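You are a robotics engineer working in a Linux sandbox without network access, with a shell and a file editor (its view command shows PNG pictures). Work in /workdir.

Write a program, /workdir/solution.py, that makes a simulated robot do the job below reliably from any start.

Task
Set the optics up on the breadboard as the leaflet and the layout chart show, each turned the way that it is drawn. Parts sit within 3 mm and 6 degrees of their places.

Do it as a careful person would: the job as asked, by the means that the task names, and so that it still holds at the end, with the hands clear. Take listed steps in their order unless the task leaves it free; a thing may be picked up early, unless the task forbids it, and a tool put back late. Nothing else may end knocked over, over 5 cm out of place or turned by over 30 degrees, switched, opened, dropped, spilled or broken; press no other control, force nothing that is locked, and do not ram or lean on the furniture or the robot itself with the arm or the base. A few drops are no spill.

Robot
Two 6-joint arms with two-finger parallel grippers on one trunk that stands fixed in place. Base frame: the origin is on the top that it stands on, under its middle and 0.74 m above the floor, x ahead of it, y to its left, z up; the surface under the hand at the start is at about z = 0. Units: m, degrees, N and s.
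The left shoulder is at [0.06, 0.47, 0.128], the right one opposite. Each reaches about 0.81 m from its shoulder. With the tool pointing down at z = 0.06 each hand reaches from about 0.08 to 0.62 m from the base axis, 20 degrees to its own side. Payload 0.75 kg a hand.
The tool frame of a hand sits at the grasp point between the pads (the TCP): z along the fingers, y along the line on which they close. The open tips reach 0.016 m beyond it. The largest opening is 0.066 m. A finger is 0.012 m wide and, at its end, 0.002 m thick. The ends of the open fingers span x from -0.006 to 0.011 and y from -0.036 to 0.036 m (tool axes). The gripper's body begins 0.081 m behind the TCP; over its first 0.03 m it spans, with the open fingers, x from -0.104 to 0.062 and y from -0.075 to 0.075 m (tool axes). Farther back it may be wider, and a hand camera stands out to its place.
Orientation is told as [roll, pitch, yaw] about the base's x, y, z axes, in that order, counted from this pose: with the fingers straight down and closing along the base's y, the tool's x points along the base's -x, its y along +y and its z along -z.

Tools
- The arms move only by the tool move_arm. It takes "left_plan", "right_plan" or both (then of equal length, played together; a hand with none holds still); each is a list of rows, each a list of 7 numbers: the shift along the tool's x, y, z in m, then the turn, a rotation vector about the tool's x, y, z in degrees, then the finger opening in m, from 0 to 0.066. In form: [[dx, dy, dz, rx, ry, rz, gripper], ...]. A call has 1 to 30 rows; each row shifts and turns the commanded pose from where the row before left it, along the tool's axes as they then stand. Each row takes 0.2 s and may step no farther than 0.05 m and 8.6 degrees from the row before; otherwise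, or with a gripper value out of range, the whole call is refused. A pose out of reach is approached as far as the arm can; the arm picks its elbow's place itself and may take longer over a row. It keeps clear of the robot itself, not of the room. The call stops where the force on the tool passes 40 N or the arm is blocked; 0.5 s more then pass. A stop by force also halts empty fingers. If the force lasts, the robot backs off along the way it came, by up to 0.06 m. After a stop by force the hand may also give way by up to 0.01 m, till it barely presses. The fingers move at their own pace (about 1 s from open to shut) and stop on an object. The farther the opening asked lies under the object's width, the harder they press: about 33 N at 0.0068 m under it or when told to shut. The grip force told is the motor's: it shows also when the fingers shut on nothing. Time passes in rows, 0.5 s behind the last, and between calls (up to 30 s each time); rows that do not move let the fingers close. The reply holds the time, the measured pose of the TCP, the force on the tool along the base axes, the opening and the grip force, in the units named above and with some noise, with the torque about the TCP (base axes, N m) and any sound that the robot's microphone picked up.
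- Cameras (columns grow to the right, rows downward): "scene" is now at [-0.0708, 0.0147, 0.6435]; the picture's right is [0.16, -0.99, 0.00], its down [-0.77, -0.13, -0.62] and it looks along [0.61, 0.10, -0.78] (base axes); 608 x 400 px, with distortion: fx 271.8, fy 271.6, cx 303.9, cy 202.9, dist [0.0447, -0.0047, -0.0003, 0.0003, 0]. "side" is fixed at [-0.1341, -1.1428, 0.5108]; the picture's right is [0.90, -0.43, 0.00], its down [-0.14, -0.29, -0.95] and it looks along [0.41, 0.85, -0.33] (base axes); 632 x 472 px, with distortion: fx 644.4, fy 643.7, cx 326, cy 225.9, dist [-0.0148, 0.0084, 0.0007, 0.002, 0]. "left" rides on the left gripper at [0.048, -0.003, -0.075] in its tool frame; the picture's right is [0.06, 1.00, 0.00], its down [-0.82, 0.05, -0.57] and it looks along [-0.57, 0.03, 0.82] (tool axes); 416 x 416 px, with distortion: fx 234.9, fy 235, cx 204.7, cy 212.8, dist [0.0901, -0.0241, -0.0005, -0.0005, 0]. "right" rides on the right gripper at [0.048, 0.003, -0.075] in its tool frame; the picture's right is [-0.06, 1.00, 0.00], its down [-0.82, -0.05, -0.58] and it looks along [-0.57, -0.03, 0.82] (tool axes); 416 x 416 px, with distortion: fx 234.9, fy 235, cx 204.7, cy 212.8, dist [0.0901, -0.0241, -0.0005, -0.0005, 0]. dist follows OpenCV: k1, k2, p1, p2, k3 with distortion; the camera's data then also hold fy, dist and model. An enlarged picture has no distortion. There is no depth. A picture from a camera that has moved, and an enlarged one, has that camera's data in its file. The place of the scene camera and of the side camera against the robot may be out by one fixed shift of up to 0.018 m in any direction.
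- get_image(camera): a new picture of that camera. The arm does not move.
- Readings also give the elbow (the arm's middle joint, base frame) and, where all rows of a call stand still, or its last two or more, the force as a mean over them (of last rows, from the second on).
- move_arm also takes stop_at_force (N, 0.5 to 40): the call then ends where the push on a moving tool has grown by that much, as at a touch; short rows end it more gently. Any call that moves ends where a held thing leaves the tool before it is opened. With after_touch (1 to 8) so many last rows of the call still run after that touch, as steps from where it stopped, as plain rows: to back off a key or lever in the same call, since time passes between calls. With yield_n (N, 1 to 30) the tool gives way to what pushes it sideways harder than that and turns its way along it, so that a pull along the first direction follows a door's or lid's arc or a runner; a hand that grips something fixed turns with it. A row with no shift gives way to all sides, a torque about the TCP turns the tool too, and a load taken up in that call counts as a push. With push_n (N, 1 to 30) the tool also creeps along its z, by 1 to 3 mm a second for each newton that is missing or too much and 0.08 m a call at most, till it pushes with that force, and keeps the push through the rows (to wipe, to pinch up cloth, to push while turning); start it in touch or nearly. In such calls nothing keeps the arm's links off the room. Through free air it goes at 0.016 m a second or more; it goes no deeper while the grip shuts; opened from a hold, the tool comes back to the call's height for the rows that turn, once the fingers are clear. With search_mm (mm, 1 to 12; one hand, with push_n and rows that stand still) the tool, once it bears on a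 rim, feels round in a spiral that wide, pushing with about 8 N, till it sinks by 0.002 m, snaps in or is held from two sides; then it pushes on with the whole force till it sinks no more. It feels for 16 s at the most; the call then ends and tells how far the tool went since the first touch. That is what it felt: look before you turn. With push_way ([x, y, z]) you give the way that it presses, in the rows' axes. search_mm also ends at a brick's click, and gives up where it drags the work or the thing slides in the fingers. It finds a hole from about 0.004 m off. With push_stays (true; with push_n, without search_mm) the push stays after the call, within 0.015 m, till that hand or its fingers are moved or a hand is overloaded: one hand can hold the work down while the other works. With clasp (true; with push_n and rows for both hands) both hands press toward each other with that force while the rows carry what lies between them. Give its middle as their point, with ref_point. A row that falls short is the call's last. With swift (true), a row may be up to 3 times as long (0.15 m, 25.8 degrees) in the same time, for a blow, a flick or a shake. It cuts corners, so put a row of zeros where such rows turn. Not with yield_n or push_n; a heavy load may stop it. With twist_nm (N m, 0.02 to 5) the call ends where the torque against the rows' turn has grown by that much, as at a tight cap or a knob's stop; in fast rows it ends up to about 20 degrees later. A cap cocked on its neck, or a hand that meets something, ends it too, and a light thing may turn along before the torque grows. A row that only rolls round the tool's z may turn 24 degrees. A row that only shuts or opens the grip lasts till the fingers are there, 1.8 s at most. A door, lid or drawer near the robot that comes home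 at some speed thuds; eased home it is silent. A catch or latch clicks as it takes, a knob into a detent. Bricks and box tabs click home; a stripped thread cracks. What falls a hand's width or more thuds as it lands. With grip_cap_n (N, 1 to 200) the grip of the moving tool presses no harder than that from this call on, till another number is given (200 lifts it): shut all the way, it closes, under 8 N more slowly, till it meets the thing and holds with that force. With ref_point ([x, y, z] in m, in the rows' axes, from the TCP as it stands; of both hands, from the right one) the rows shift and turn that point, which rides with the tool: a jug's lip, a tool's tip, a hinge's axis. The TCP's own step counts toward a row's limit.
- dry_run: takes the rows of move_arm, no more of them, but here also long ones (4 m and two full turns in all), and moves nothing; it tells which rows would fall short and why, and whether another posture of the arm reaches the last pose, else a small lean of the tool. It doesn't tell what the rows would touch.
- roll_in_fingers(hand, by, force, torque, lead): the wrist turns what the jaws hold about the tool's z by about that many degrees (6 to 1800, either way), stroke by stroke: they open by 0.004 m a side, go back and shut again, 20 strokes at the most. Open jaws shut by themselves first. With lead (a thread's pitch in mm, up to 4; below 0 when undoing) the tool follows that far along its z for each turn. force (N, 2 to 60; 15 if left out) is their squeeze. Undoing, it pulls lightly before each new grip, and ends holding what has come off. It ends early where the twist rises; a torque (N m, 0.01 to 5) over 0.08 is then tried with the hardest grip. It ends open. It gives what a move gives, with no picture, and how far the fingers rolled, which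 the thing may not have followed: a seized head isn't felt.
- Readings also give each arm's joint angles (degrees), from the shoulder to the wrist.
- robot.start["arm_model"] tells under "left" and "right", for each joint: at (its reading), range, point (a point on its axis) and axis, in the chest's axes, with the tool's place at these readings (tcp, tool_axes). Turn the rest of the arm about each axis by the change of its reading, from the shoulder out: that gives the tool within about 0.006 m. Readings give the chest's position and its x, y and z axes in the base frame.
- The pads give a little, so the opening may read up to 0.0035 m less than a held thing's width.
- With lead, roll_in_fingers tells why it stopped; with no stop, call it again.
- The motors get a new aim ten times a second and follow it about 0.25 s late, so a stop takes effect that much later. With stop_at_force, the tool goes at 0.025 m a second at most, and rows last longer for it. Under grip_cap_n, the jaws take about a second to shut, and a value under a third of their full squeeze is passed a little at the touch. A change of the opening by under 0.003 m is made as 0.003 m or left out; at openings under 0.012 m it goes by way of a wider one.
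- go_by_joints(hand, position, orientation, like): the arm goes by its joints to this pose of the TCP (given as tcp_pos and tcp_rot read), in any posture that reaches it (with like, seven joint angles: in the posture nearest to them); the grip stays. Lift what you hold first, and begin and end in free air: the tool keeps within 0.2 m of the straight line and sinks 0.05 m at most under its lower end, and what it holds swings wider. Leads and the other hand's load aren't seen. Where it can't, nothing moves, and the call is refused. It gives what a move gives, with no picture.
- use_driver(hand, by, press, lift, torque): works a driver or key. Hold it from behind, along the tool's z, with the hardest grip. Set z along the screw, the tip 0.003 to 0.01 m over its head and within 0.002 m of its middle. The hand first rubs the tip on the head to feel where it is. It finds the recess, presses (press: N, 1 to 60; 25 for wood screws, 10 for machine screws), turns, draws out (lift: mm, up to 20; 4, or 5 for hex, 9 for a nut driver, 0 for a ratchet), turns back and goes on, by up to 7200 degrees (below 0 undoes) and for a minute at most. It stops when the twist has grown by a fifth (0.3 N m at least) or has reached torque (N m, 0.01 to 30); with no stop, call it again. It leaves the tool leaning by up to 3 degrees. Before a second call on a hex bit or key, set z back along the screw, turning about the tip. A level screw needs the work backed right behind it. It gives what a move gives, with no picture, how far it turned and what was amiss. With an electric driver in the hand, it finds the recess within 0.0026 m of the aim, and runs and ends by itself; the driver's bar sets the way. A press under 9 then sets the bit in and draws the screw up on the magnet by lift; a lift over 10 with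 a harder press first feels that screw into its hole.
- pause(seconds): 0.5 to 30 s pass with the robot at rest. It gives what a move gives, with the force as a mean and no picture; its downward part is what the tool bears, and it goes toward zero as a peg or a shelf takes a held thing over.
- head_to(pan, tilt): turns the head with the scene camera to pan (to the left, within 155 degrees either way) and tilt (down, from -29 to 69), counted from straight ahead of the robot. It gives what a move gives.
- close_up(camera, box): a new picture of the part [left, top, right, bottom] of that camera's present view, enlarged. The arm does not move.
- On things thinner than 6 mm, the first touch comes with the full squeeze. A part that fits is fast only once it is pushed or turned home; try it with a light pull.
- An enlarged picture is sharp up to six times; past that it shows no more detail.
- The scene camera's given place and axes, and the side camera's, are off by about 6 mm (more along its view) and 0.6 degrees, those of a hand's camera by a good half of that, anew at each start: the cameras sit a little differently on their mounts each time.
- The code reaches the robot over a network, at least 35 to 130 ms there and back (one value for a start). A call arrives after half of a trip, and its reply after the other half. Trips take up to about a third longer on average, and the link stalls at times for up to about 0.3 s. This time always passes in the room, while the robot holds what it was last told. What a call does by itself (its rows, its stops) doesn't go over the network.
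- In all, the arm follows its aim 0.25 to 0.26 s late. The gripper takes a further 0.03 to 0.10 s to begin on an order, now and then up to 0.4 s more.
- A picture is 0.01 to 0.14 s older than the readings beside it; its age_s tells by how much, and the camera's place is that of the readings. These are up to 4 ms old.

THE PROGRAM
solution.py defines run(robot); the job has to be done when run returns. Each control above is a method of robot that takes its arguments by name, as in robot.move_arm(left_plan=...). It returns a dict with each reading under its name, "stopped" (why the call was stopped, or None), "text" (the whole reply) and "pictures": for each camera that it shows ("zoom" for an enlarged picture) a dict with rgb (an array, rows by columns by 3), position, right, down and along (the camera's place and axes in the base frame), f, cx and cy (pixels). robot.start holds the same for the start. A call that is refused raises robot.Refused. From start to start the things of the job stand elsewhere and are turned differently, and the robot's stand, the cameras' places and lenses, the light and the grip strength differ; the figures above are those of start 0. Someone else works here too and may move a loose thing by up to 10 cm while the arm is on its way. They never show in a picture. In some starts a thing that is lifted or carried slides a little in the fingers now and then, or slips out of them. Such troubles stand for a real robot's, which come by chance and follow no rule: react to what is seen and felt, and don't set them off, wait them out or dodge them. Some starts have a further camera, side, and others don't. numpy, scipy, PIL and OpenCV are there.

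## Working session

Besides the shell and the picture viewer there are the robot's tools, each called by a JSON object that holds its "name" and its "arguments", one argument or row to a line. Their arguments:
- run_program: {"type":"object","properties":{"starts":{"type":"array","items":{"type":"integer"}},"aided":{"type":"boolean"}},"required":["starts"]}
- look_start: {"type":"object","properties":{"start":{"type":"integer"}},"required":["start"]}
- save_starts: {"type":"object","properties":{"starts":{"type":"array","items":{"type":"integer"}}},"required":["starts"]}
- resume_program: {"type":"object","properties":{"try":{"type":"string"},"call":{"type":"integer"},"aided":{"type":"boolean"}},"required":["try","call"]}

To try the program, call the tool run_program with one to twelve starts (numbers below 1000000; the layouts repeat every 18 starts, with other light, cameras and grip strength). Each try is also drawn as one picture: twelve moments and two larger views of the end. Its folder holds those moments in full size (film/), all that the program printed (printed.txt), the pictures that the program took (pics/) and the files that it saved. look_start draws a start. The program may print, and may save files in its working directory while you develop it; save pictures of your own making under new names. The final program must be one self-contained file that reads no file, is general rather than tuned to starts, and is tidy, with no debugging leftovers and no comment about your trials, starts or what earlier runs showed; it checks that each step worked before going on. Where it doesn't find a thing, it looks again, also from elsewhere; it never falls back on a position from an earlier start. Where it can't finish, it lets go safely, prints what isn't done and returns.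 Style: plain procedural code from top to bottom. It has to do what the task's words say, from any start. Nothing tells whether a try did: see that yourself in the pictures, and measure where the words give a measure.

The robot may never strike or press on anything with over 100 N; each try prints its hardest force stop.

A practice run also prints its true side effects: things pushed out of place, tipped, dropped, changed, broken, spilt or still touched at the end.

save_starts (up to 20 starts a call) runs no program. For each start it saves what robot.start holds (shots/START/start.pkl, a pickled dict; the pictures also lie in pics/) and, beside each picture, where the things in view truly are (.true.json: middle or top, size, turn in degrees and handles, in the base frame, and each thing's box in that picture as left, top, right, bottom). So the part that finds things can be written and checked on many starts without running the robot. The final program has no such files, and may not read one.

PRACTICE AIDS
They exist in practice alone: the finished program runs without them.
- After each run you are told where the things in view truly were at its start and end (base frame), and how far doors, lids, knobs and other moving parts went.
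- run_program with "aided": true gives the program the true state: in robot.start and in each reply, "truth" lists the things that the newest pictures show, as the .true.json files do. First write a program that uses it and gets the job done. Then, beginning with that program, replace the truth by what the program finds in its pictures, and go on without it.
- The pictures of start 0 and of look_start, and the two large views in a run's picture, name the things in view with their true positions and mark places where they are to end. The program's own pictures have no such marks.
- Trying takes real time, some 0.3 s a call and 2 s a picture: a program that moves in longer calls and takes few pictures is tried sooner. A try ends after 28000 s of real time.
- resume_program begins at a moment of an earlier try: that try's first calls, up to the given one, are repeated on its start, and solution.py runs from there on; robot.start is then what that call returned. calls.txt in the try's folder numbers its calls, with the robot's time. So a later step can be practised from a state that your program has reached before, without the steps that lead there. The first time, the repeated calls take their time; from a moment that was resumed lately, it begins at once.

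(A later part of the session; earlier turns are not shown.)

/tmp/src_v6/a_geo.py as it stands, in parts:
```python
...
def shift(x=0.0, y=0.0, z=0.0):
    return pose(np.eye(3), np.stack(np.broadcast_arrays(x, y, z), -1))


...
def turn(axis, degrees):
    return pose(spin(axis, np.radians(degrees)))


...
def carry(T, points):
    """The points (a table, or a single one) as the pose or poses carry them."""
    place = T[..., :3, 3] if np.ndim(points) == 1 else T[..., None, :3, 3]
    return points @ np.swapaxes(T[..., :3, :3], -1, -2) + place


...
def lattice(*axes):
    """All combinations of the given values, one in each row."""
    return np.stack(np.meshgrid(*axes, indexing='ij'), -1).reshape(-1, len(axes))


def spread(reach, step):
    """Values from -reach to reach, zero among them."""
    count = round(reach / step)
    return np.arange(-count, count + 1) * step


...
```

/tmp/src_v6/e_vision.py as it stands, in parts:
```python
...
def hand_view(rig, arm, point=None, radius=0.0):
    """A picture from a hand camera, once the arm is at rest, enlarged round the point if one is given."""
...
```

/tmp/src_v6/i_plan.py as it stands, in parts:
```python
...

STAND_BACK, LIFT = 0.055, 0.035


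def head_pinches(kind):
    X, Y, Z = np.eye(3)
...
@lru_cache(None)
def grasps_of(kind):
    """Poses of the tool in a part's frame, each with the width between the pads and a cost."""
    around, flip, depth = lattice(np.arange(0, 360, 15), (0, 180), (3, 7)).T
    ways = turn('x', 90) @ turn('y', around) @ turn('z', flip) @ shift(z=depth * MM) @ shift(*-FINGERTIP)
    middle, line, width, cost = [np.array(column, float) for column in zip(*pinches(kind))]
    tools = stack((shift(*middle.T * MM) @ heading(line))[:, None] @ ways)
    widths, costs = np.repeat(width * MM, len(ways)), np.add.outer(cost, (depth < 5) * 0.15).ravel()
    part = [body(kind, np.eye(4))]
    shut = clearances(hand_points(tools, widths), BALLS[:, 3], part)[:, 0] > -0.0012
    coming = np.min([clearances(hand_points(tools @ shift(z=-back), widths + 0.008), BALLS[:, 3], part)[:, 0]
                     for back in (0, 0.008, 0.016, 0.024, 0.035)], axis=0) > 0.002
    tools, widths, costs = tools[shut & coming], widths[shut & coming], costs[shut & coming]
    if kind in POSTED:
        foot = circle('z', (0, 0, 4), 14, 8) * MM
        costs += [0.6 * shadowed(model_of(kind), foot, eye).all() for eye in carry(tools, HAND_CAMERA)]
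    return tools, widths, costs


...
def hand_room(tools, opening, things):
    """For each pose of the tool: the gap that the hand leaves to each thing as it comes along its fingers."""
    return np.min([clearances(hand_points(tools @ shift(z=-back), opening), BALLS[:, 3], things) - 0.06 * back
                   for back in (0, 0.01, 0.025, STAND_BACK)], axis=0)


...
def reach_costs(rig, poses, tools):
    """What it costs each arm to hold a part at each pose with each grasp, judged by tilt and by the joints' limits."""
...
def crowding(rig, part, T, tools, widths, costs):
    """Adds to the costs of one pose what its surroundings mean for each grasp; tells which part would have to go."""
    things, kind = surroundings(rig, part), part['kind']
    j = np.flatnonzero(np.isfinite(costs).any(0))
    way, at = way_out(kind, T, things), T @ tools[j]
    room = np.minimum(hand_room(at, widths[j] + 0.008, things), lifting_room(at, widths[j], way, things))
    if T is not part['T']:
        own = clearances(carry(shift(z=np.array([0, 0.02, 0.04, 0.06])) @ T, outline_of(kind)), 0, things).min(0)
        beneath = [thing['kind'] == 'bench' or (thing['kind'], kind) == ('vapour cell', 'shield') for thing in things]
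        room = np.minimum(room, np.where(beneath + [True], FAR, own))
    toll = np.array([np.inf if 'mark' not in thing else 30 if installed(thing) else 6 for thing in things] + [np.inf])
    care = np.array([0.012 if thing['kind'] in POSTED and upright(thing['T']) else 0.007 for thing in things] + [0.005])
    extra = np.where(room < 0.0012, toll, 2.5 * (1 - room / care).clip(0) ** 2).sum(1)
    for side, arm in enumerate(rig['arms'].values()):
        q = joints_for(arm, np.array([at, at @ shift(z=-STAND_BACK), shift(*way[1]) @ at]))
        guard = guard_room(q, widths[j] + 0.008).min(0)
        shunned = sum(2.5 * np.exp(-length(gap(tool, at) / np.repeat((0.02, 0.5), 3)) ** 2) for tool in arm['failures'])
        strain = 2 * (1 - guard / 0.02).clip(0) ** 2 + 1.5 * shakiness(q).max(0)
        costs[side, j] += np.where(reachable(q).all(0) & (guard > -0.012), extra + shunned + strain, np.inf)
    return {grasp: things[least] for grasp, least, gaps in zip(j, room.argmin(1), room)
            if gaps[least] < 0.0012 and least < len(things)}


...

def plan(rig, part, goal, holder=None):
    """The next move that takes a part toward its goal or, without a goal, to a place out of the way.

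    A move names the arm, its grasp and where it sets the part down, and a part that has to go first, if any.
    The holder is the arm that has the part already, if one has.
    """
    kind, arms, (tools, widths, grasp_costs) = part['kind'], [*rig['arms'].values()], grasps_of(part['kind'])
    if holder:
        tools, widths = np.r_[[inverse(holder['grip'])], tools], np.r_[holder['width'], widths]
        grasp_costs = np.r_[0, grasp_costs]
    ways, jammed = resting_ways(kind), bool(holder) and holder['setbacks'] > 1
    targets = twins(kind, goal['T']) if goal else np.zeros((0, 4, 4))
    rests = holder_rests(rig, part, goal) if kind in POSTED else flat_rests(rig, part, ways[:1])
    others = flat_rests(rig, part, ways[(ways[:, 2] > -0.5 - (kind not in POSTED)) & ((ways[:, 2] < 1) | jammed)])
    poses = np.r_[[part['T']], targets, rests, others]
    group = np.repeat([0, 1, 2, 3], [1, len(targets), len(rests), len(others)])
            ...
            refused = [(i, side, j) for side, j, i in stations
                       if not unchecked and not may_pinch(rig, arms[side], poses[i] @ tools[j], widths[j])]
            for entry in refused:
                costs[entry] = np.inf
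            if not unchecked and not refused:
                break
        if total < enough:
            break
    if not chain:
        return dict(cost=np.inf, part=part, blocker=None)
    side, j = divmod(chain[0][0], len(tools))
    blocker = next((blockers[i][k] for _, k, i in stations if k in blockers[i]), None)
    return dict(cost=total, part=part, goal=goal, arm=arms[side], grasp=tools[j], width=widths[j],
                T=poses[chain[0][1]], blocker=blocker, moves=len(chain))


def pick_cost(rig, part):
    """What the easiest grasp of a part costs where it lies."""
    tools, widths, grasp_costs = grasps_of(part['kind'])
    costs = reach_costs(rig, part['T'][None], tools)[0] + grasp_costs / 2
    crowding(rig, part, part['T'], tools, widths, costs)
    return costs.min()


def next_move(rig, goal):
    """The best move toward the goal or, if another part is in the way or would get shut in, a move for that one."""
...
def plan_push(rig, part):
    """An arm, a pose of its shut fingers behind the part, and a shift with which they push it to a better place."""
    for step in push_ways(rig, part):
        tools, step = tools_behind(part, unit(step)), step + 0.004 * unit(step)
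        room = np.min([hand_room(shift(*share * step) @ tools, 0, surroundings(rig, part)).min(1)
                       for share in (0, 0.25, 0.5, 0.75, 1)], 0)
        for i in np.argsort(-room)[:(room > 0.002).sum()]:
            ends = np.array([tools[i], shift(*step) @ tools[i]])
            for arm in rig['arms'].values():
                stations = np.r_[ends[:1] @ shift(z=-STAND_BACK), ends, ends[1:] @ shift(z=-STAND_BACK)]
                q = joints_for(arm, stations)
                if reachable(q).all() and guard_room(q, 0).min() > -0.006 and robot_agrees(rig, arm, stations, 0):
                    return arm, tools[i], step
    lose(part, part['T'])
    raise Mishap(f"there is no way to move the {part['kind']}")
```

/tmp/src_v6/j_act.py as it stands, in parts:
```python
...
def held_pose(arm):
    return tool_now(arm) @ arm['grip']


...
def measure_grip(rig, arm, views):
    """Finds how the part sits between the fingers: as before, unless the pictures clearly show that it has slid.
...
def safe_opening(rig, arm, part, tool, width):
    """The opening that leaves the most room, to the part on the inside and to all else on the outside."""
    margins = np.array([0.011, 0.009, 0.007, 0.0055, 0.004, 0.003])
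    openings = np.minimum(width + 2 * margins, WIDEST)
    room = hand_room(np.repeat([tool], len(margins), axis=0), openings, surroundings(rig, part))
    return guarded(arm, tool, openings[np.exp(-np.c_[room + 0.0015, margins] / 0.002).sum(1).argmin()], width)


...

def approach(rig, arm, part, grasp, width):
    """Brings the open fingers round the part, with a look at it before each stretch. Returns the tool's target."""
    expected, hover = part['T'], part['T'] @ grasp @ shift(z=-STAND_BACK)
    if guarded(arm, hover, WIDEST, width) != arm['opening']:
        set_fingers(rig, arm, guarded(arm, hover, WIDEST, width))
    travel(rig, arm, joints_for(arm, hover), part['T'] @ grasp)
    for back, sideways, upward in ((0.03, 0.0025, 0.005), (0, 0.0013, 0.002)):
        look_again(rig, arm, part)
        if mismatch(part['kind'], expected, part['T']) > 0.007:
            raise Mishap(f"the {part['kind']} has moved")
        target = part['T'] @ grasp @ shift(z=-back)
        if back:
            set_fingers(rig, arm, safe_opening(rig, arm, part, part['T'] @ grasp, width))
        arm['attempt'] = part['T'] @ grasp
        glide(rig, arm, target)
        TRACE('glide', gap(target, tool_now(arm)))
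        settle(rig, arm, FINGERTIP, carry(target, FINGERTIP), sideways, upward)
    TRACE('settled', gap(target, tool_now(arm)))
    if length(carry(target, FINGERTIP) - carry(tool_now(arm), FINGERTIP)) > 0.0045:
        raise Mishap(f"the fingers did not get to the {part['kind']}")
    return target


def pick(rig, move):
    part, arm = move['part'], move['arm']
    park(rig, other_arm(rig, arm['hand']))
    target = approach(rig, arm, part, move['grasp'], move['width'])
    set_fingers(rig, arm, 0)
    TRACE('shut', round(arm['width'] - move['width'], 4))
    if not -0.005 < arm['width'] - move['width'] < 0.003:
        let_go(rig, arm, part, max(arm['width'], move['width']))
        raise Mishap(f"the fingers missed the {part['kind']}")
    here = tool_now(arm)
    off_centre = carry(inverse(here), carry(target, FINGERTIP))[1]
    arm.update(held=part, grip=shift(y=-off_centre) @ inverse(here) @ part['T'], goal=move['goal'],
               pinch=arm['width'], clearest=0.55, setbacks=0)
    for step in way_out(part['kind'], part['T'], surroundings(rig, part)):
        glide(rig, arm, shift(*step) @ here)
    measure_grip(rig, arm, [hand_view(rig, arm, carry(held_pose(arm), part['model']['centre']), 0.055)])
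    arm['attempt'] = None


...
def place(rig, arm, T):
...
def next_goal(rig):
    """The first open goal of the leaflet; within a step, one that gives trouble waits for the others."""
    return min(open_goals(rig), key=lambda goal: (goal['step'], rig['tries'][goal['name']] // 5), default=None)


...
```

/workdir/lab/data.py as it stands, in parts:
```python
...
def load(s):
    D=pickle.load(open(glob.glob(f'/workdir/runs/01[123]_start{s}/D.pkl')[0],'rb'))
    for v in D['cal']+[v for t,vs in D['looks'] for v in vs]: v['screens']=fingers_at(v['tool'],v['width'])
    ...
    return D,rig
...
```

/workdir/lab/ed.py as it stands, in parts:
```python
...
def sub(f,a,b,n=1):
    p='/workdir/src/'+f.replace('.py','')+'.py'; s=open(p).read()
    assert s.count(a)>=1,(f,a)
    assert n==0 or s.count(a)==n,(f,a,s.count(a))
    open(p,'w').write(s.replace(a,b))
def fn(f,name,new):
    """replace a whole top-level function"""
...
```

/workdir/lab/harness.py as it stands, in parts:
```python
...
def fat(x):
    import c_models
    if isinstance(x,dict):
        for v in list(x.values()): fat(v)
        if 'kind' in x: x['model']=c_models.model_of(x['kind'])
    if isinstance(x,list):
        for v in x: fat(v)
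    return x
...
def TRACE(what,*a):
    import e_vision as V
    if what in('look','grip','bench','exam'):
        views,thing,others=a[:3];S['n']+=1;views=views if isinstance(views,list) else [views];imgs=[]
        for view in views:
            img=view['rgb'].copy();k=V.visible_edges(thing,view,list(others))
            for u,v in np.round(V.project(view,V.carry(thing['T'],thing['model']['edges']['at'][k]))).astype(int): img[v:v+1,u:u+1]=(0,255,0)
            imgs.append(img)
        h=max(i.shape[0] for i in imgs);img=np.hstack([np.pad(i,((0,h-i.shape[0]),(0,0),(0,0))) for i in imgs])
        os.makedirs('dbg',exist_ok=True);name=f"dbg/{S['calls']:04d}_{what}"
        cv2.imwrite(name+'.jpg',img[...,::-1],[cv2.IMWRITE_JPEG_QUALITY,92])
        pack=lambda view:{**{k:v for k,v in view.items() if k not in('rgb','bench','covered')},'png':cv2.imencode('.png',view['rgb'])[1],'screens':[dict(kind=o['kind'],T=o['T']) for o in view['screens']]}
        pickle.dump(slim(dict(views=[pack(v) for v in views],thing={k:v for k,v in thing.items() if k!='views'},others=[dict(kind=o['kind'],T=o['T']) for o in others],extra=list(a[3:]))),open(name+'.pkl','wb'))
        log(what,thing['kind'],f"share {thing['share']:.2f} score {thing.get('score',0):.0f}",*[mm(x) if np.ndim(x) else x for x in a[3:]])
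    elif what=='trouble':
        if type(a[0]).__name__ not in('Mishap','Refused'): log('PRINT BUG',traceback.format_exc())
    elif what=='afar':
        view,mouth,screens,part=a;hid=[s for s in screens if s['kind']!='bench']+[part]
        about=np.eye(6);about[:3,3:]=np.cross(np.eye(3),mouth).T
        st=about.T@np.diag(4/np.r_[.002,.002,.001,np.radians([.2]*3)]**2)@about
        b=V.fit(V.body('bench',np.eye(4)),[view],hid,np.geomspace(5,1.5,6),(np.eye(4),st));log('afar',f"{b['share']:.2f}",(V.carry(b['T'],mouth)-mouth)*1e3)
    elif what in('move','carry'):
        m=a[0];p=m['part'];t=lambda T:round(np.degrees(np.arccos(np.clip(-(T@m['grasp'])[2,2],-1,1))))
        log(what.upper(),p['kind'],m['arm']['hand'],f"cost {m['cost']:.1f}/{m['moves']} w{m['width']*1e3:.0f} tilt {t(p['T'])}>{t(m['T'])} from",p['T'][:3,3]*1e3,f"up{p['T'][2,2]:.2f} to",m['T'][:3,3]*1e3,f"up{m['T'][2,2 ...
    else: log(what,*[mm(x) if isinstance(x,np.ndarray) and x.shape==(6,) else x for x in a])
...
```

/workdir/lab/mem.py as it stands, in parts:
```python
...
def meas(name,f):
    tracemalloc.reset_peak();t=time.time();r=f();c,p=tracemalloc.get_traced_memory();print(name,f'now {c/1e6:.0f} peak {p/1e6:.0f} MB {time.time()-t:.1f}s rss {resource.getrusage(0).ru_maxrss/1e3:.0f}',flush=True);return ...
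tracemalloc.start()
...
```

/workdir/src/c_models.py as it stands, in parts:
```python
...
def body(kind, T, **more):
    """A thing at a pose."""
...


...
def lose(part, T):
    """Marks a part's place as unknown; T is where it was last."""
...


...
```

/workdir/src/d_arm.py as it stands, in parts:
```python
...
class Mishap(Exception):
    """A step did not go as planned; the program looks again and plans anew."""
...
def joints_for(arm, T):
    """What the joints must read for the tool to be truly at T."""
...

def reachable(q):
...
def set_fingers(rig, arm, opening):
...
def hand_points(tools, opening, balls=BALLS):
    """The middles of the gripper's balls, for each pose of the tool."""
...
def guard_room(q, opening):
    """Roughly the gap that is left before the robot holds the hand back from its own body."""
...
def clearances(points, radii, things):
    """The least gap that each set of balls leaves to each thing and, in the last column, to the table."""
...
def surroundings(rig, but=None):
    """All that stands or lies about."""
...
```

```bash
cd /workdir; sed -n '560,585p;649,735p' runs/047_start420/log.txt | cut -c1-200; sed -n '/^def mismatch/,/^def /p;/^def regain/,/^def /p;/^def twins/,/^def /p' src/c_models.py; sed -n '/^def refine/,/^def /p;/^def polish/,/^def /p;/^def orient/,/^def /p' src/g_find.py
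```

```text
[903 787s] SNAP
[908 789s] askew iris [ 0.   0.2 -0.  -0.   0.1 -0.3] 0.58 -3
[908 789s] askew half-wave plate [-0.  -0.3  0.1 -0.  -0.   0.6] 0.64 9
[908 789s] askew isolator [ 0.   0.   0.1 -0.  -0.  -0.1] 0.74 -1
[908 789s] askew fibre collimator [-0.   0.2 -0.1  0.   0.  -0.1] 0.56 1
[908 789s] askew lens [-0.  -0.1  0.1  0.   0.  -0. ] 0.75 0
[908 789s] askew photodiode [-0.3 -0.  -0.2 -0.  -0.  -0.3] 0.6 -6
[908 789s] askew mirror [ 0.   0.1  0.1  0.   0.  -0.1] 0.66 1
[908 789s] askew quarter-wave plate [ 0.1 -0.  -0.1 -0.   0.   0.6] 0.65 0
[908 789s] askew filter [ 0.1  0.   0.1  0.  -0.  -0. ] 0.57 -1
[908 789s] askew mirror [ 0.  -0.1 -0.1  0.   0.   0.1] 0.63 -3
[908 795s] PRINT Setback: there is no way to move the mirror.
[908 795s] SNAP
[939 856s] exam mirror share 0.72 score 355 [163.  118.1  12.5   2.    0.3 102.7]
[946 861s] askew iris [-0.   0.2 -0.  -0.   0.1 -0.3] 0.58 -3
[946 861s] askew half-wave plate [-0.  -0.3  0.1 -0.  -0.   0.6] 0.63 10
[946 861s] askew isolator [-0.   0.   0.1 -0.  -0.  -0.1] 0.74 1
[946 861s] askew fibre collimator [-0.   0.1 -0.1 -0.   0.  -0.1] 0.55 0
[946 861s] askew lens [ 0.  -0.1  0.1  0.   0.   0. ] 0.76 -1
[946 861s] askew photodiode [-0.3  0.  -0.2 -0.  -0.  -0.2] 0.6 -4
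[946 861s] askew mirror [ 0.   0.   0.1  0.   0.  -0.1] 0.65 1
[946 861s] askew quarter-wave plate [ 0.1 -0.  -0.1 -0.   0.   0.6] 0.63 2
[946 861s] askew filter [ 0.   0.1  0.1  0.  -0.  -0.1] 0.58 -1
[946 861s] askew mirror [ 0.  -0.1 -0.1  0.   0.  -0. ] 0.64 0
[946 867s] PRINT Setback: there is no way to move the mirror.
[946 867s] SNAP
[1136 1216s] push mirror left [-4.2 23.6  0. ]
[1154 1236s] exam mirror share 0.69 score 329 [161.4 138.   12.5   2.    0.3   0. ]
[1154 1236s] SNAP
[1161 1241s] askew iris [-0.   0.2 -0.  -0.   0.  -0.3] 0.57 -2
[1161 1241s] askew half-wave plate [ 0.  -0.3  0.1 -0.  -0.   0.5] 0.62 5
[1161 1241s] askew isolator [-0.1  0.1  0.1 -0.  -0.   0.2] 0.71 2
[1161 1241s] askew fibre collimator [-0.   0.2 -0.1  0.   0.  -0. ] 0.56 0
[1161 1241s] askew lens [-0.  -0.1  0.1  0.   0.  -0.1] 0.76 1
[1161 1241s] askew photodiode [-0.3  0.  -0.2  0.  -0.  -0.2] 0.61 -3
[1161 1241s] askew mirror [ 0.   0.   0.1  0.   0.  -0.1] 0.66 4
[1161 1241s] askew quarter-wave plate [ 0.1 -0.  -0.1 -0.   0.   0.6] 0.64 0
[1161 1241s] askew filter [ 0.   0.1  0.1  0.  -0.  -0. ] 0.59 3
[1161 1241s] askew mirror [-0.  -0.1 -0.2  0.   0.  -0. ] 0.63 -2
[1161 1247s] push mirror left [10.2 58.1  0. ]
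[1184 1270s] exam mirror share 0.74 score 362 [162.5 189.5  13.1   2.    0.3   0. ]
[1184 1270s] SNAP
[1191 1276s] askew iris [-0.   0.2 -0.  -0.   0.  -0.3] 0.59 4
[1191 1276s] askew half-wave plate [-0.  -0.3  0.1 -0.  -0.   0.6] 0.62 8
[1191 1276s] askew isolator [-0.1  0.   0.  -0.  -0.   0. ] 0.71 -2
[1191 1276s] askew fibre collimator [ 0.1  0.1 -0.  -0.   0.  -0.2] 0.57 2
[1191 1276s] askew lens [-0.  -0.1  0.1  0.   0.   0. ] 0.76 5
[1191 1276s] askew photodiode [-0.3 -0.  -0.2 -0.  -0.  -0.2] 0.61 -5
[1191 1276s] askew mirror [ 0.   0.   0.1  0.   0.  -0.1] 0.66 2
[1191 1276s] askew quarter-wave plate [ 0.1 -0.  -0.1 -0.   0.   0.5] 0.64 0
[1191 1276s] askew filter [ 0.   0.   0.1  0.  -0.  -0. ] 0.58 1
[1191 1276s] askew mirror [-0.  -0.1 -0.2  0.   0.   0. ] 0.63 -1
[1191 1285s] MOVE fibre collimator left cost 2.0/1 w34 tilt 0>0 from [100.  170.3  20. ] up1.00 to [-44.  340.   15.2] up1.00
[1194 1290s] look fibre collimator share 0.65 score 138
[1196 1290s] glide [ 1.1  0.5 -2.3 -0.1  0.  -0.1]
[1198 1291s] look fibre collimator share 0.67 score 125
[1199 1292s] glide [ 1.3  0.4 -0.5 -0.1 -0.1 -0.2]
[1200 1292s] settled [ 1.   0.2  1.6  0.1  0.  -0.2]
[1201 1292s] shut -0.0007
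[1205 1295s] grip fibre collimator share 0.65 score 74 [-0.5  0.1 -0.1  0.2 -0.1 -0.1] [-0.1  0.2  0.2  0.2 -0.  -0.1] -1
[1205 1295s] CARRY fibre collimator left cost 2.0/1 w33 tilt 0>0 from [100.3 170.3  20.6] up1.00 to [-44.  340.   15.2] up1.00
[1208 1298s] bench bench share 0.58 score 0 [0.3 0.1 0.1 0.  0.  0. ]
[1209 1299s] afar 0.60 [-0.  -0.3 -0.1]
[1209 1299s] grip fibre collimator share 0.71 score 326 [ 0.1  0.1  0.1  0.1 -0.1 -0. ] [ 0.   0.1  0.1  0.1 -0.1 -0.1] -1
[1210 1300s] glide [-0.3 -0.4 -1.7  0.2  0.3 -0. ]
[1212 1301s] bench bench share 0.56 score 0 [0.7 0.1 0.2 0.  0.  0. ]
[1213 1302s] afar 0.53 [ 0.1 -0.3 -0.1]
[1213 1302s] grip fibre collimator share 0.75 score 356 [ 0. -0.  0. -0. -0. -0.] [ 0. -0.  0. -0. -0. -0.] 0
[1213 1302s] sink 7.2 2.6 [0.12, -0.54] 0
[1214 1303s] sink 5.7 2.3 [0.1, -0.47] 0
[1215 1303s] sink 5.7 0.8 [0.02, -0.16] 0
[1216 1304s] sink 4.0 1.3 [-0.03, 0.27] 0
[1217 1304s] sink 0.3 1.1 [-0.06, 0.24] 0
[1218 1305s] sink -0.1 0.4 [-0.07, 0.05] 2
[1219 1305s] sink -1.9 0.3 [-0.03, -0.05] 5
[1220 1306s] sink -6.2 1.2 [-0.03, 0.25] 8
[1221 1306s] down [-0.1  0.   0.3  0.2  0.3 -0.4]
[1223 1307s] grip fibre collimator share 0.74 score 205 [ 0.1  0.   0.1  0.  -0.2 -0. ] [ 0.1  0.   0.1  0.  -0.1 -0. ] 0
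[1223 1307s] home True [ 0.3  0.   0.1  0.1  0.1 -0.4]
[1229 1312s] look fibre collimator share 0.66 score 169
[1229 1312s] handsaw [ 0.9  0.3  0.5  0.   0.  -0.3]
[1229 1312s] bench bench share 0.43 score 0 [0.7 0.3 0.4 0.  0.  0. ]
[1232 1314s] placed [ 0.6 -0.1  0.4  0.1 -0.3  0.1]
[1232 1314s] SNAP
[1237 1316s] askew iris [-0.   0.2 -0.  -0.   0.  -0.3] 0.58 -1
[1237 1316s] askew half-wave plate [-0.  -0.3  0.1 -0.   0.   0.4] 0.63 8
[1237 1316s] askew isolator [-0.1  0.   0.1 -0.  -0.   0.1] 0.72 1
[1237 1316s] askew lens [ 0.  -0.1  0.1  0.   0.   0. ] 0.75 -3
[1237 1316s] askew photodiode [-0.3  0.  -0.2 -0.  -0.  -0.1] 0.61 -5
[1237 1316s] askew mirror [ 0.   0.1  0.1  0.   0.  -0.1] 0.66 6
[1237 1316s] askew quarter-wave plate [ 0.1 -0.  -0.1 -0.   0.   0.6] 0.63 -4
[1237 1316s] askew filter [ 0.   0.1  0.1  0.  -0.   0.1] 0.58 0
[1237 1316s] askew mirror [-0.  -0.2 -0.2  0.   0.   0. ] 0.63 4
[1237 1321s] MOVE mirror left cost 7.4/2 w40 tilt 20>20 from [142.  225.4   6.3] up0.33 to [-262.9   84.4    5.3] up0.32
[1240 1325s] look mirror share 0.67 score 288
[1242 1326s] glide [ 0.  -0.3 -1.1 -0.   0.1  0. ]
[1244 1327s] look mirror share 0.71 score 288
[1245 1327s] glide [-1.1 -2.  -3.5  0.4 -0.4  0.5]
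[1247 1328s] settled [-1.1 -0.8 -0.7  0.2 -0.2  0.6]
[1248 1329s] shut 0.0003
[1252 1332s] grip mirror share 0.78 score 321 [-0.2  0.5  0.5 -0.1 -0.   0.2] [ 0.2 -0.1  0.1 -0.2 -0.1  4.7] -8
[1252 1337s] CARRY mirror left cost 6.0/2 w40 tilt 20>20 from [142.5 225.    5.5] up0.34 to [-262.9   84.4    5.3] up0.32
[1256 1343s] afar 0.00 [0. 0. 0.]
[1256 1344s] grip mirror share 0.77 score 544 [ 0.4  0.1  0.1 -0.1 -0.5  4.1] [0. 0. 0. 0. 0. 0.] 38
[1257 1345s] glide [ 0.6  1.3 -0.1 -0.  -0.3  0.3]
[1257 1345s] sink 9.1 3.5 [0.78, -0.92] 0
[1258 1345s] sink 2.5 2.1 [0.39, -0.58] 0
[1259 1346s] sink 1.1 0.5 [-0.19, 0.02] 0
[1265 1349s] look mirror share 0.73 score 336
[1265 1349s] handsaw [ 0.5 -0.2 -2.5 -0.2  0.8 -0.2]
[1265 1349s] placed [ 0.5 -0.2 -2.5 -0.2  0.8 -0.2]
[1265 1349s] SNAP
[1272 1353s] askew iris [-0.   0.2 -0.  -0.   0.  -0.3] 0.58 -1
def twins(kind, T):
    """The pose and, for a part that is the same at both ends, the pose turned about."""
    return T @ turn('z', np.array([0, 180] if kind in TWO_FACED else [0]))


def in_place(part, goal):
def regain(part, T):
    """Gives a part the pose in which it is seen: of all that look alike, the one with least turn and slide of foot."""
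    poses = look_alikes(part['kind'], T)
    change = gap(part.get('last', T), poses)
    part.update(T=poses[(length(change[:, 3:]) + length(change[:, :3]) / 0.05).argmin()], mark=None)


@lru_cache(None)
def rolls_of(kind):
def refine(rig, thing, view, others, reach=0.004):
    """Fits a resting part in one view, and scores it."""
    T = righted(thing['kind'], thing['T'])
    reaches = np.geomspace(max(2, reach * pixels_per_metre(view, middle_of(thing))), 1.5, 6)
    prior = near(T, 0.005, 0.5, 10, 0.002) if upright(T) else near(T, 0.006, 8, 10, 0.004)
    return judge_resting(rig, fit(dict(thing, T=T), [view], others, reaches, prior), [view], others)


def polish(rig, thing, view, others, rounds=12):
def polish(rig, thing, view, others, rounds=12):
    """Fits again from the part turned about and from nearby poses, since parallel edges can mislead a fit."""
    random, centre = np.random.default_rng(0), shift(*thing['model']['centre'])
    sizes = (0.0015, 0.0015, 0, 0, 0, 0.07) if upright(thing['T']) else (0.0015, 0.0015, 0.0015, 0.06, 0.06, 0.1)
    steps = [turn('z', 180)] * (thing['kind'] in POSTED and thing['kind'] not in TWO_FACED)
    for step in steps + [centre @ nudge(random.normal(0, sizes)) @ inverse(centre) for _ in range(rounds)]:
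        other = refine(rig, dict(thing, T=thing['T'] @ step), view, others, 0.002)
        thing = max(thing, other, key=lambda candidate: candidate['score'])
    return thing


def orient(rig, thing, views, others):
def orient(rig, thing, views, others):
    """Turns a part's marks, or its post, the way that the views show. Marks that are missed may be underneath."""
    if thing['kind'] in FOUR_SIDED or (thing['kind'] in POSTED and upright(thing['T'])):
        return thing
    rolled = [dict(thing, T=T) for T in thing['T'] @ rolls_of(thing['kind'])]
    if thing['kind'] in POSTED:
        rolled[1:] = [fit(other, views, others, (6, 4, 3, 2, 1.5, 1.5), near(other['T'], 0.004, 6, 6))
                      for other in rolled[1:]]
    scores = [sum(judge(rig, other, view, others)['score'] for view in views) - 4 * other['T'][2, 2]
              for other in rolled]
    return judge_resting(rig, rolled[np.argmax(scores) if max(scores) > scores[0] + 20 else 0], views, others)


@lru_cache(None)
def likely_poses(kind, thorough):
```

```bash
cd /workdir/lab; export OMP_NUM_THREADS=1 OPENBLAS_NUM_THREADS=1; cp -r ../src /tmp/src_v7; cat > e6.py <<'E'
import pickle,glob,json,time
from harness import *
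import harness
harness.log=lambda *a:None
from j_act import *
rig=fat(pickle.load(open('/workdir/runs/047_start420/snap903.pkl','rb')))
part=[p for p in rig['parts'] if p['kind']=='mirror' and p['T'][0,3]>0.1 and p['T'][1,3]>0][0]
tools,widths,gc=grasps_of('mirror');things=surroundings(rig,part);names=[t['kind'] for t in things]+['table']
for j in (562,559):
  for s in range(-16,17,2):
    g=tools[j]@shift(*FINGERTIP)@turn('y',s)@shift(*-FINGERTIP)
    t=part['T']@g;room=hand_room(t[None],.048,things)[0];o=np.argsort(room)[:3]
    own=[clearances(hand_points((g@shift(z=-b))[None],.048),BALLS[:,3],[body('mirror',np.eye(4))])[0,0] for b in(0,.008,.016,.024,.035)]
    shut=clearances(hand_points(g[None],.04),BALLS[:,3],[body('mirror',np.eye(4))])[0,0]
    print(j,s,[(names[i],float(round(room[i]*1e3,1))) for i in o],round(min(own)*1e3,1),round(shut*1e3,1),np.degrees(joints_for(rig['arms']['left'],t)))
E
python e6.py
```

```text
562 -16 [('isolator', -25.8), ('fibre collimator', -21.4), ('bench', -5.8)] -0.4 -0.4 [-31.5  28.1  93.3  12.3  30.6 -63.9]
562 -14 [('isolator', -23.2), ('fibre collimator', -19.8), ('bench', -3.2)] 0.1 -0.3 [-30.8  28.5  92.    8.2  32.3 -59.8]
562 -12 [('isolator', -20.7), ('fibre collimator', -18.1), ('bench', -0.7)] 0.5 -0.3 [-30.   29.   90.7   4.6  34.3 -56.1]
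562 -10 [('isolator', -18.3), ('fibre collimator', -16.5), ('bench', 1.7)] 0.8 -0.3 [-29.3  29.5  89.3   1.4  36.3 -52.8]
562 -8 [('isolator', -15.9), ('fibre collimator', -14.9), ('bench', 4.0)] 1.3 -0.3 [-28.6  30.1  87.9  -1.4  38.5 -49.9]
562 -6 [('isolator', -13.7), ('fibre collimator', -13.1), ('bench', 6.3)] 1.7 -0.3 [-27.9  30.8  86.4  -4.   40.8 -47.4]
562 -4 [('isolator', -11.0), ('fibre collimator', -10.2), ('bench', 8.4)] 2.1 -0.3 [-27.2  31.6  84.8  -6.2  43.1 -45.2]
562 -2 [('isolator', -8.0), ('fibre collimator', -6.9), ('easel', 5.5)] 2.3 -0.3 [-26.6  32.4  83.2  -8.3  45.6 -43.2]
562 0 [('isolator', -4.9), ('fibre collimator', -3.4), ('easel', 1.0)] 2.6 -0.3 [-25.9  33.2  81.5 -10.1  48.  -41.5]
562 2 [('easel', -3.9), ('isolator', -1.6), ('fibre collimator', 0.1)] 2.8 -0.3 [-25.3  34.2  79.7 -11.8  50.5 -39.9]
562 4 [('easel', -9.3), ('isolator', 1.6), ('fibre collimator', 3.7)] 3.1 -0.2 [-24.7  35.1  77.9 -13.3  53.1 -38.6]
562 6 [('easel', -14.7), ('isolator', 4.9), ('fibre collimator', 7.3)] 3.3 -0.2 [-24.1  36.2  76.  -14.7  55.7 -37.5]
562 8 [('easel', -20.1), ('isolator', 8.2), ('table', 10.7)] 3.8 -0.2 [-23.5  37.3  74.1 -15.9  58.3 -36.5]
562 10 [('easel', -25.5), ('table', 10.6), ('isolator', 11.5)] 3.9 -0.2 [-23.   38.5  72.  -17.1  61.  -35.6]
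562 12 [('easel', -30.8), ('table', 10.4), ('isolator', 14.8)] 3.9 -0.2 [-22.4  39.7  69.9 -18.2  63.6 -34.9]
562 14 [('easel', -36.1), ('table', 10.3), ('isolator', 18.2)] 3.9 -0.2 [-21.9  41.   67.7 -19.3  66.3 -34.3]
562 16 [('easel', -41.4), ('table', 10.1), ('isolator', 21.6)] 3.9 -0.2 [-21.4  42.4  65.4 -20.3  69.1 -33.8]
559 -16 [('easel', -33.5), ('table', 9.1), ('bench', 29.8)] 3.9 -0.0 [-18.8  53.6  47.1 -27.2  89.6 146.7]
559 -14 [('easel', -29.9), ('table', 9.2), ('bench', 29.5)] 3.9 -0.0 [-19.2  51.6  50.4 -26.3  86.6 147. ]
559 -12 [('easel', -26.3), ('table', 9.3), ('bench', 29.3)] 3.9 -0.1 [-19.5  49.7  53.4 -25.4  83.6 147.2]
559 -10 [('easel', -22.6), ('table', 9.5), ('bench', 29.1)] 3.9 -0.1 [-19.9  47.9  56.3 -24.5  80.7 147.3]
559 -8 [('easel', -18.9), ('table', 9.6), ('bench', 28.6)] 3.9 -0.2 [-20.3  46.3  59.1 -23.6  77.8 147.2]
559 -6 [('easel', -15.2), ('table', 9.8), ('bench', 28.2)] 3.9 -0.2 [-20.7  44.7  61.6 -22.7  75.  147.1]
559 -4 [('easel', -11.5), ('table', 9.9), ('fibre collimator', 24.6)] 3.8 -0.2 [-21.2  43.2  64.1 -21.8  72.2 146.8]
559 -2 [('easel', -7.7), ('table', 10.1), ('fibre collimator', 20.9)] 3.4 -0.3 [-21.7  41.8  66.5 -20.9  69.5 146.4]
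559 0 [('easel', -3.9), ('table', 10.2), ('fibre collimator', 17.2)] 3.1 -0.3 [-22.2  40.5  68.7 -19.9  66.7 145.9]
559 2 [('easel', -0.3), ('table', 10.4), ('fibre collimator', 13.5)] 2.8 -0.3 [-22.7  39.2  70.9 -18.9  64.  145.3]
559 4 [('easel', 3.2), ('fibre collimator', 9.9), ('table', 10.5)] 2.5 -0.3 [-23.2  38.   73.  -17.8  61.4 144.6]
559 6 [('fibre collimator', 6.2), ('easel', 7.0), ('table', 10.7)] 2.2 -0.3 [-23.8  36.8  75.  -16.6  58.7 143.7]
559 8 [('fibre collimator', 2.6), ('easel', 9.6), ('table', 10.8)] 1.9 -0.3 [-24.3  35.7  76.9 -15.4  56.1 142.8]
559 10 [('fibre collimator', -0.9), ('easel', 9.7), ('table', 10.9)] 1.4 -0.3 [-24.9  34.7  78.8 -14.   53.5 141.6]
559 12 [('fibre collimator', -4.6), ('easel', 9.8), ('table', 10.7)] 1.0 -0.3 [-25.6  33.7  80.6 -12.5  50.9 140.3]
559 14 [('fibre collimator', -8.0), ('easel', 10.0), ('table', 10.6)] 0.5 -0.4 [-26.2  32.8  82.3 -10.9  48.4 138.8]
559 16 [('fibre collimator', -11.2), ('easel', 10.1), ('table', 10.4)] 0.1 -0.4 [-26.8  32.   83.9  -9.1  45.9 137.2]
```

```bash
cd /workdir/lab; export OMP_NUM_THREADS=1 OPENBLAS_NUM_THREADS=1; cat > e7.py <<'E'
import pickle,glob,json,time,sys,resource
from harness import *
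import harness
harness.log=lambda *a:None
import i_plan,inspect
from i_plan import *
step=sys.argv[1]
src=inspect.getsource(i_plan.grasps_of.__wrapped__).replace('360, 15','360, '+step)
exec(src,i_plan.__dict__)
i_plan.robot_agrees=lambda rig,arm,tools,o:guard_room(joints_for(arm,tools),o).min()>-0.004
from j_act import next_goal
for s in (226,323,397,598,690,782,903,1356):
    rig=fat(pickle.load(open(f'/workdir/runs/047_start420/snap{s}.pkl','rb')))
    import collections;rig['tries']=collections.Counter(rig['tries'])
    g=next_goal(rig)
    for p in rig['parts']: i_plan.grasps_of(p['kind'])
    t=time.time();m=next_move(rig,g)
    print(step,s,m['part']['kind'],round(float(m['cost']),1),m.get('moves'),m['blocker'] and m['blocker']['kind'],f'{time.time()-t:.1f}s',len(i_plan.grasps_of(m['part']['kind'])[0]),resource.getrusage(0).ru_maxrss//1000,flush=True)
E
(python e7.py 15; python e7.py 7.5) > /tmp/a.txt & python e7.py 5; wait; cat /tmp/a.txt
```

```text
5 226 iris 3.1 1 None 1.4s 6228 371
5 323 isolator 4.0 2 None 7.2s 6912 371
5 397 fibre collimator 4.2 2 None 3.4s 3003 371
5 598 mirror 7.0 2 None 9.5s 3972 603
5 690 mirror 4.6 1 None 12.7s 3972 603
5 782 filter 4.0 2 None 4.0s 6912 603
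5 903 mirror 7.2 2 None 13.4s 3972 603
5 1356 vapour cell 2.7 1 None 0.8s 3056 603
15 226 iris 3.2 1 None 0.6s 2108 370
15 323 isolator 4.0 2 None 3.2s 2304 370
15 397 fibre collimator 4.3 2 None 1.9s 1026 370
15 598 mirror 7.1 2 None 3.5s 1340 370
15 690 mirror 4.9 1 None 2.1s 1340 370
15 782 filter 4.2 2 None 2.9s 2304 370
15 903 mirror inf None None 1.1s 1340 370
15 1356 vapour cell 2.8 1 None 0.4s 1040 370
7.5 226 iris 3.2 1 None 1.0s 4175 371
7.5 323 isolator 4.0 2 None 5.0s 4608 371
7.5 397 fibre collimator 4.2 2 None 2.6s 2024 371
7.5 598 mirror 7.0 2 None 7.3s 2665 480
7.5 690 mirror 4.7 1 None 8.2s 2665 480
7.5 782 filter 4.0 2 None 2.7s 4608 480
7.5 903 mirror 7.9 2 None 11.7s 2665 480
7.5 1356 vapour cell 2.8 1 None 0.6s 2016 480
```

```bash
cd /workdir/lab; export OMP_NUM_THREADS=1 OPENBLAS_NUM_THREADS=1; cat ed.py; grep -n "def new_rig" -A22 ../src/*.py; grep -n "def spread" -A4 ../src/a_geo.py; grep -n "'moves'\|moves=" ../src/*.py; sed -n '/^def advance/,$p' ../src/j_act.py
```

```text
import sys
def sub(f,a,b,n=1):
    p='/workdir/src/'+f.replace('.py','')+'.py'; s=open(p).read()
    assert s.count(a)>=1,(f,a)
    assert n==0 or s.count(a)==n,(f,a,s.count(a))
    open(p,'w').write(s.replace(a,b))
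def fn(f,name,new):
    """replace a whole top-level function"""
    p='/workdir/src/'+f.replace('.py','')+'.py'; s=open(p).read()
    i=s.index('\ndef '+name+'(')+1; j=s.find('\n\n\n',i)
    s=s[:i]+new.strip('\n')+(s[j:] if j>0 else '\n')
    open(p,'w').write(s)
../src/f_calibrate.py:16:def new_rig(robot):
../src/f_calibrate.py-17-    """All that the program knows about the robot and the room."""
../src/f_calibrate.py-18-    start = robot.start
../src/f_calibrate.py-19-    rig = {'robot': robot, 'arms': {}, 'parts': [], 'fixtures': [], 'scene fix': np.eye(4), 'white': {},
../src/f_calibrate.py-20-           'tries': Counter(), 'busy': [(0, 0)], 'unfound': []}
../src/f_calibrate.py-21-    for hand in HANDS:
../src/f_calibrate.py-22-        lens = view_of(start['pictures'][hand])
../src/f_calibrate.py-23-        axes = Rotation.from_matrix(np.transpose(start['arm_model'][hand]['tool_axes'])).as_matrix()
../src/f_calibrate.py-24-        mount = inverse(pose(axes, start[hand + '_tcp_pos'])) @ lens['T']
../src/f_calibrate.py-25-        rig['arms'][hand] = {'hand': hand, 'lens': lens, 'given mount': mount, 'given base': shoulder(hand),
../src/f_calibrate.py-26-                             'opening': WIDEST, 'held': None, 'parked': True, 'attempt': None, 'failures': []}
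../src/f_calibrate.py-27-        set_errors(rig['arms'][hand], np.zeros(len(ERROR_SIZES)))
../src/f_calibrate.py-28-    note(rig, start)
../src/f_calibrate.py-29-    return rig
../src/f_calibrate.py-30-
../src/f_calibrate.py-31-
../src/f_calibrate.py-32-def set_errors(arm, errors):
../src/f_calibrate.py-33-    offset, mount, base, flex = np.split(errors * ERROR_SIZES, 4)
../src/f_calibrate.py-34-    arm.update(errors=errors, offset=offset, mount=arm['given mount'] @ nudge(mount),
../src/f_calibrate.py-35-               base=arm['given base'] @ nudge(base), flex=flex)
../src/f_calibrate.py-36-
../src/f_calibrate.py-37-
../src/f_calibrate.py-38-def board_marks():
88:def spread(reach, step):
89-    """Values from -reach to reach, zero among them."""
90-    count = round(reach / step)
91-    return np.arange(-count, count + 1) * step
92-
../src/i_plan.py:236:                T=poses[chain[0][1]], blocker=blocker, moves=len(chain))
def advance(rig, goal):
    """Takes stock of the table and makes one move toward the goal, if that is still open."""
    if not rig['parts']:
        get_bearings(rig)
    SNAP(rig)
    if any(kind not in rig['unfound'] or (goal and kind == goal['kind']) for kind in lost_kinds(rig)):
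        survey(rig, table_map(rig))
    review(rig)
    if goal and goal is next_goal(rig):
        move = next_move(rig, goal)
        if move['cost'] == np.inf or move['blocker']:
            push_clear(rig, move['part'])
        else:
            TRACE('move', move)
            pick(rig, move)
            set_down(rig, move['arm'])


def next_goal(rig):
    """The first open goal of the leaflet; within a step, one that gives trouble waits for the others."""
    return min(open_goals(rig), key=lambda goal: (goal['step'], rig['tries'][goal['name']] // 5), default=None)


def attempt(rig, action, *arguments):
    """Carries out an action and tells whether it worked. A hand pose that went wrong is shunned from then on."""
    try:
        action(rig, *arguments)
        return True
    except (Mishap, rig['robot'].Refused, ValueError, IndexError, cv2.error) as trouble:
        TRACE('trouble', trouble)
        print(f'Setback: {trouble}.')
        for arm in rig['arms'].values():
            if arm['attempt'] is not None:
                arm.update(failures=[*arm['failures'], arm['attempt']], attempt=None)
        return False


def withdraw(rig):
    """Sets aside whatever is still in a hand, and takes both hands clear."""
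    for arm in rig['arms'].values():
        arm['goal'] = None
    empty_hands(rig)
    park_both(rig)


def run(robot):
    rig = new_rig(robot)
    work(rig)


def work(rig):
    checked = False
    while True:
        goal = next_goal(rig)
        name = goal['name'] if goal else 'last check'
        if (checked and not goal) or rig['tries'][name] >= 15:
            break
        rig['tries'][name] += 1
        checked = attempt(rig, empty_hands) and attempt(rig, advance, goal) and not goal
    any(attempt(rig, withdraw) for _ in range(6))
    left = [goal['name'] for goal in open_goals(rig)]
    print('Not done: ' + '; '.join(left) + '.' if left else 'All parts are set up as the chart shows.')
```

```bash
cd /workdir/lab; export OMP_NUM_THREADS=1 OPENBLAS_NUM_THREADS=1; cat > e8.py <<'E'
from ed import *
sub('i_plan',"STAND_BACK, LIFT = 0.055, 0.035\n","STAND_BACK, LIFT = 0.055, 0.035\n# The steps in which slants of the hand are tried (degrees): the fine one where the coarse one gives nothing easy.\nCOARSE, FINE = 15, 5\n")
sub('i_plan',"def grasps_of(kind):","def grasps_of(kind, step):")
sub('i_plan',"lattice(np.arange(0, 360, 15), (0, 180), (3, 7)).T","lattice(np.arange(0, 360, step), (0, 180), (3, 7)).T")
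sub('i_plan',"""    ways = turn('x', 90) @ turn('y', around) @ turn('z', flip)""","""    ways = turn('x', 90) @ turn('y', around) @ turn('z', flip)""")
sub('i_plan','''def plan(rig, part, goal, holder=None):
    """The next move that takes a part toward its goal or, without a goal, to a place out of the way.
''','''def plan(rig, part, goal, holder=None, step=COARSE):
    """The next move that takes a part toward its goal or, without a goal, to a place out of the way.
''')
sub('i_plan',"""    kind, arms, (tools, widths, grasp_costs) = part['kind'], [*rig['arms'].values()], grasps_of(part['kind'])
""","""    kind, arms, (tools, widths, grasp_costs) = part['kind'], [*rig['arms'].values()], grasps_of(part['kind'], step)
""")
sub('i_plan',"""    if not chain:
        return dict(cost=np.inf""","""    if step == COARSE and total > 3.8 * len(chain):
        return plan(rig, part, goal, holder, FINE)
    if not chain:
        return dict(cost=np.inf""")
sub('i_plan',"""T=poses[chain[0][1]], blocker=blocker, moves=len(chain))""","""T=poses[chain[0][1]], blocker=blocker)""")
fn('i_plan','pick_cost','''
def pick_cost(rig, part, step=COARSE):
    """What the easiest grasp of a part costs where it lies."""
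    tools, widths, grasp_costs = grasps_of(part['kind'], step)
    costs = reach_costs(rig, part['T'][None], tools)[0] + grasp_costs / 2
    crowding(rig, part, part['T'], tools, widths, costs)
    return pick_cost(rig, part, FINE) if step == COARSE and costs.min() > 1.8 else costs.min()
''')
sub('i_plan',"""    care = np.array([0.012 if""","""    room += rig['leeway'] * np.isinf(toll)
    care = np.array([0.012 if""")
sub('i_plan',"[:(room > 0.002).sum()]","[:(room > 0.002 - rig['leeway']).sum()]")
sub('i_plan','''    """An arm, a pose of its shut fingers behind the part, and a shift with which they push it to a better place."""
''','''    """An arm, a pose of its shut fingers behind the part, and a shift with which they push it to a better place.

    If there is none, the hand may come a little closer to the fixtures from then on, until it has picked a part up.
    """
''')
sub('i_plan',"""    lose(part, part['T'])
    raise Mishap(f"there is no way""","""    lose(part, part['T'])
    rig['leeway'] = min(rig['leeway'] + 0.0015, 0.006)
    raise Mishap(f"there is no way""")
sub('f_calibrate',"'unfound': []}","'unfound': [], 'leeway': 0.0}")
sub('j_act','''def approach(rig, arm, part, grasp, width):''','''def best_slant(rig, arm, tool, width):
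    """The pose for a pinch, slanted a little about the line of closing where that keeps the hand better clear."""
    slants = spread(8, 2)
    tools = tool @ shift(*FINGERTIP) @ turn('y', slants) @ shift(*-FINGERTIP)
    q = joints_for(arm, tools)
    room = np.c_[hand_room(tools, width + 0.008, surroundings(rig)), guard_room(q, width + 0.008) + 0.004]
    costs = ((1 - room / 0.006).clip(0) ** 2).sum(1) + np.abs(slants) / 15
    return tools[np.where(reachable(q) | (slants == 0), costs, np.inf).argmin()]


def approach(rig, arm, part, grasp, width):''')
sub('j_act',"""        target = part['T'] @ grasp @ shift(z=-back)
        if back:
            set_fingers(rig, arm, safe_opening(rig, arm, part, part['T'] @ grasp, width))
""","""        pinch = best_slant(rig, arm, part['T'] @ grasp, width)
        TRACE('slant', gap(part['T'] @ grasp, pinch))
        target = pinch @ shift(z=-back)
        if back:
            set_fingers(rig, arm, safe_opening(rig, arm, part, pinch, width))
""")
sub('j_act',"""    measure_grip(rig, arm, [hand_view(rig, arm, carry(held_pose(arm), part['model']['centre']), 0.055)])
    arm['attempt'] = None
""","""    measure_grip(rig, arm, [hand_view(rig, arm, carry(held_pose(arm), part['model']['centre']), 0.055)])
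    arm['attempt'], rig['leeway'] = None, 0.0
""")
E
python e8.py; grep -n "grasps_of" ../src/*.py; sed -i "s|/{m\['moves'\]}||" harness.py; grep -n "moves" harness.py; python - <<'E'
import re
s=open('harness.py').read()
s=s.replace("        if 'kind' in x: x['model']","        if 'arms' in x: x.setdefault('leeway',0.0)\n        if 'kind' in x: x['model']")
open('harness.py','w').write(s)
E
cat > e7.py <<'E'
import pickle,glob,json,time,sys,resource
from harness import *
import harness
harness.log=lambda *a:None
import i_plan,inspect
from j_act import *
i_plan.robot_agrees=lambda rig,arm,tools,o:guard_room(joints_for(arm,tools),o).min()>-0.004
for s in (226,323,397,598,690,782,903,1356):
    rig=fat(pickle.load(open(f'/workdir/runs/047_start420/snap{s}.pkl','rb')))
    import collections;rig['tries']=collections.Counter(rig['tries'])
    g=next_goal(rig)
    t=time.time();m=next_move(rig,g)
    tool=m['part']['T']@m['grasp']
    print(s,m['part']['kind'],round(float(m['cost']),1),m['blocker'] and m['blocker']['kind'],f'{time.time()-t:.1f}s',resource.getrusage(0).ru_maxrss//1000,[round(np.degrees(gap(tool,best_slant(rig,m['arm'],tool@shift(*FINGERTIP)@turn('y',a)@shift(*-FINGERTIP),m['width']))[4])) for a in(0,5,-5)],flush=True)
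E
python e7.py
```

```text
../src/i_plan.py:49:def grasps_of(kind, step):
../src/i_plan.py:198:    kind, arms, (tools, widths, grasp_costs) = part['kind'], [*rig['arms'].values()], grasps_of(part['kind'], step)
../src/i_plan.py:246:    tools, widths, grasp_costs = grasps_of(part['kind'], step)
226 iris 3.2 None 1.6s 373 [0, 5, -5]
323 isolator 4.0 None 5.5s 373 [0, 5, -5]
397 fibre collimator 4.3 None 3.0s 373 [0, 5, -5]
598 mirror 7.1 None 10.0s 606 [0, 5, -5]
690 mirror 4.6 None 13.7s 606 [0, 1, -5]
782 filter 4.2 None 2.8s 606 [0, 5, -5]
903 mirror 7.2 None 13.8s 606 [0, 1, 1]
1356 vapour cell 2.8 None 0.5s 606 [0, 5, -5]
```

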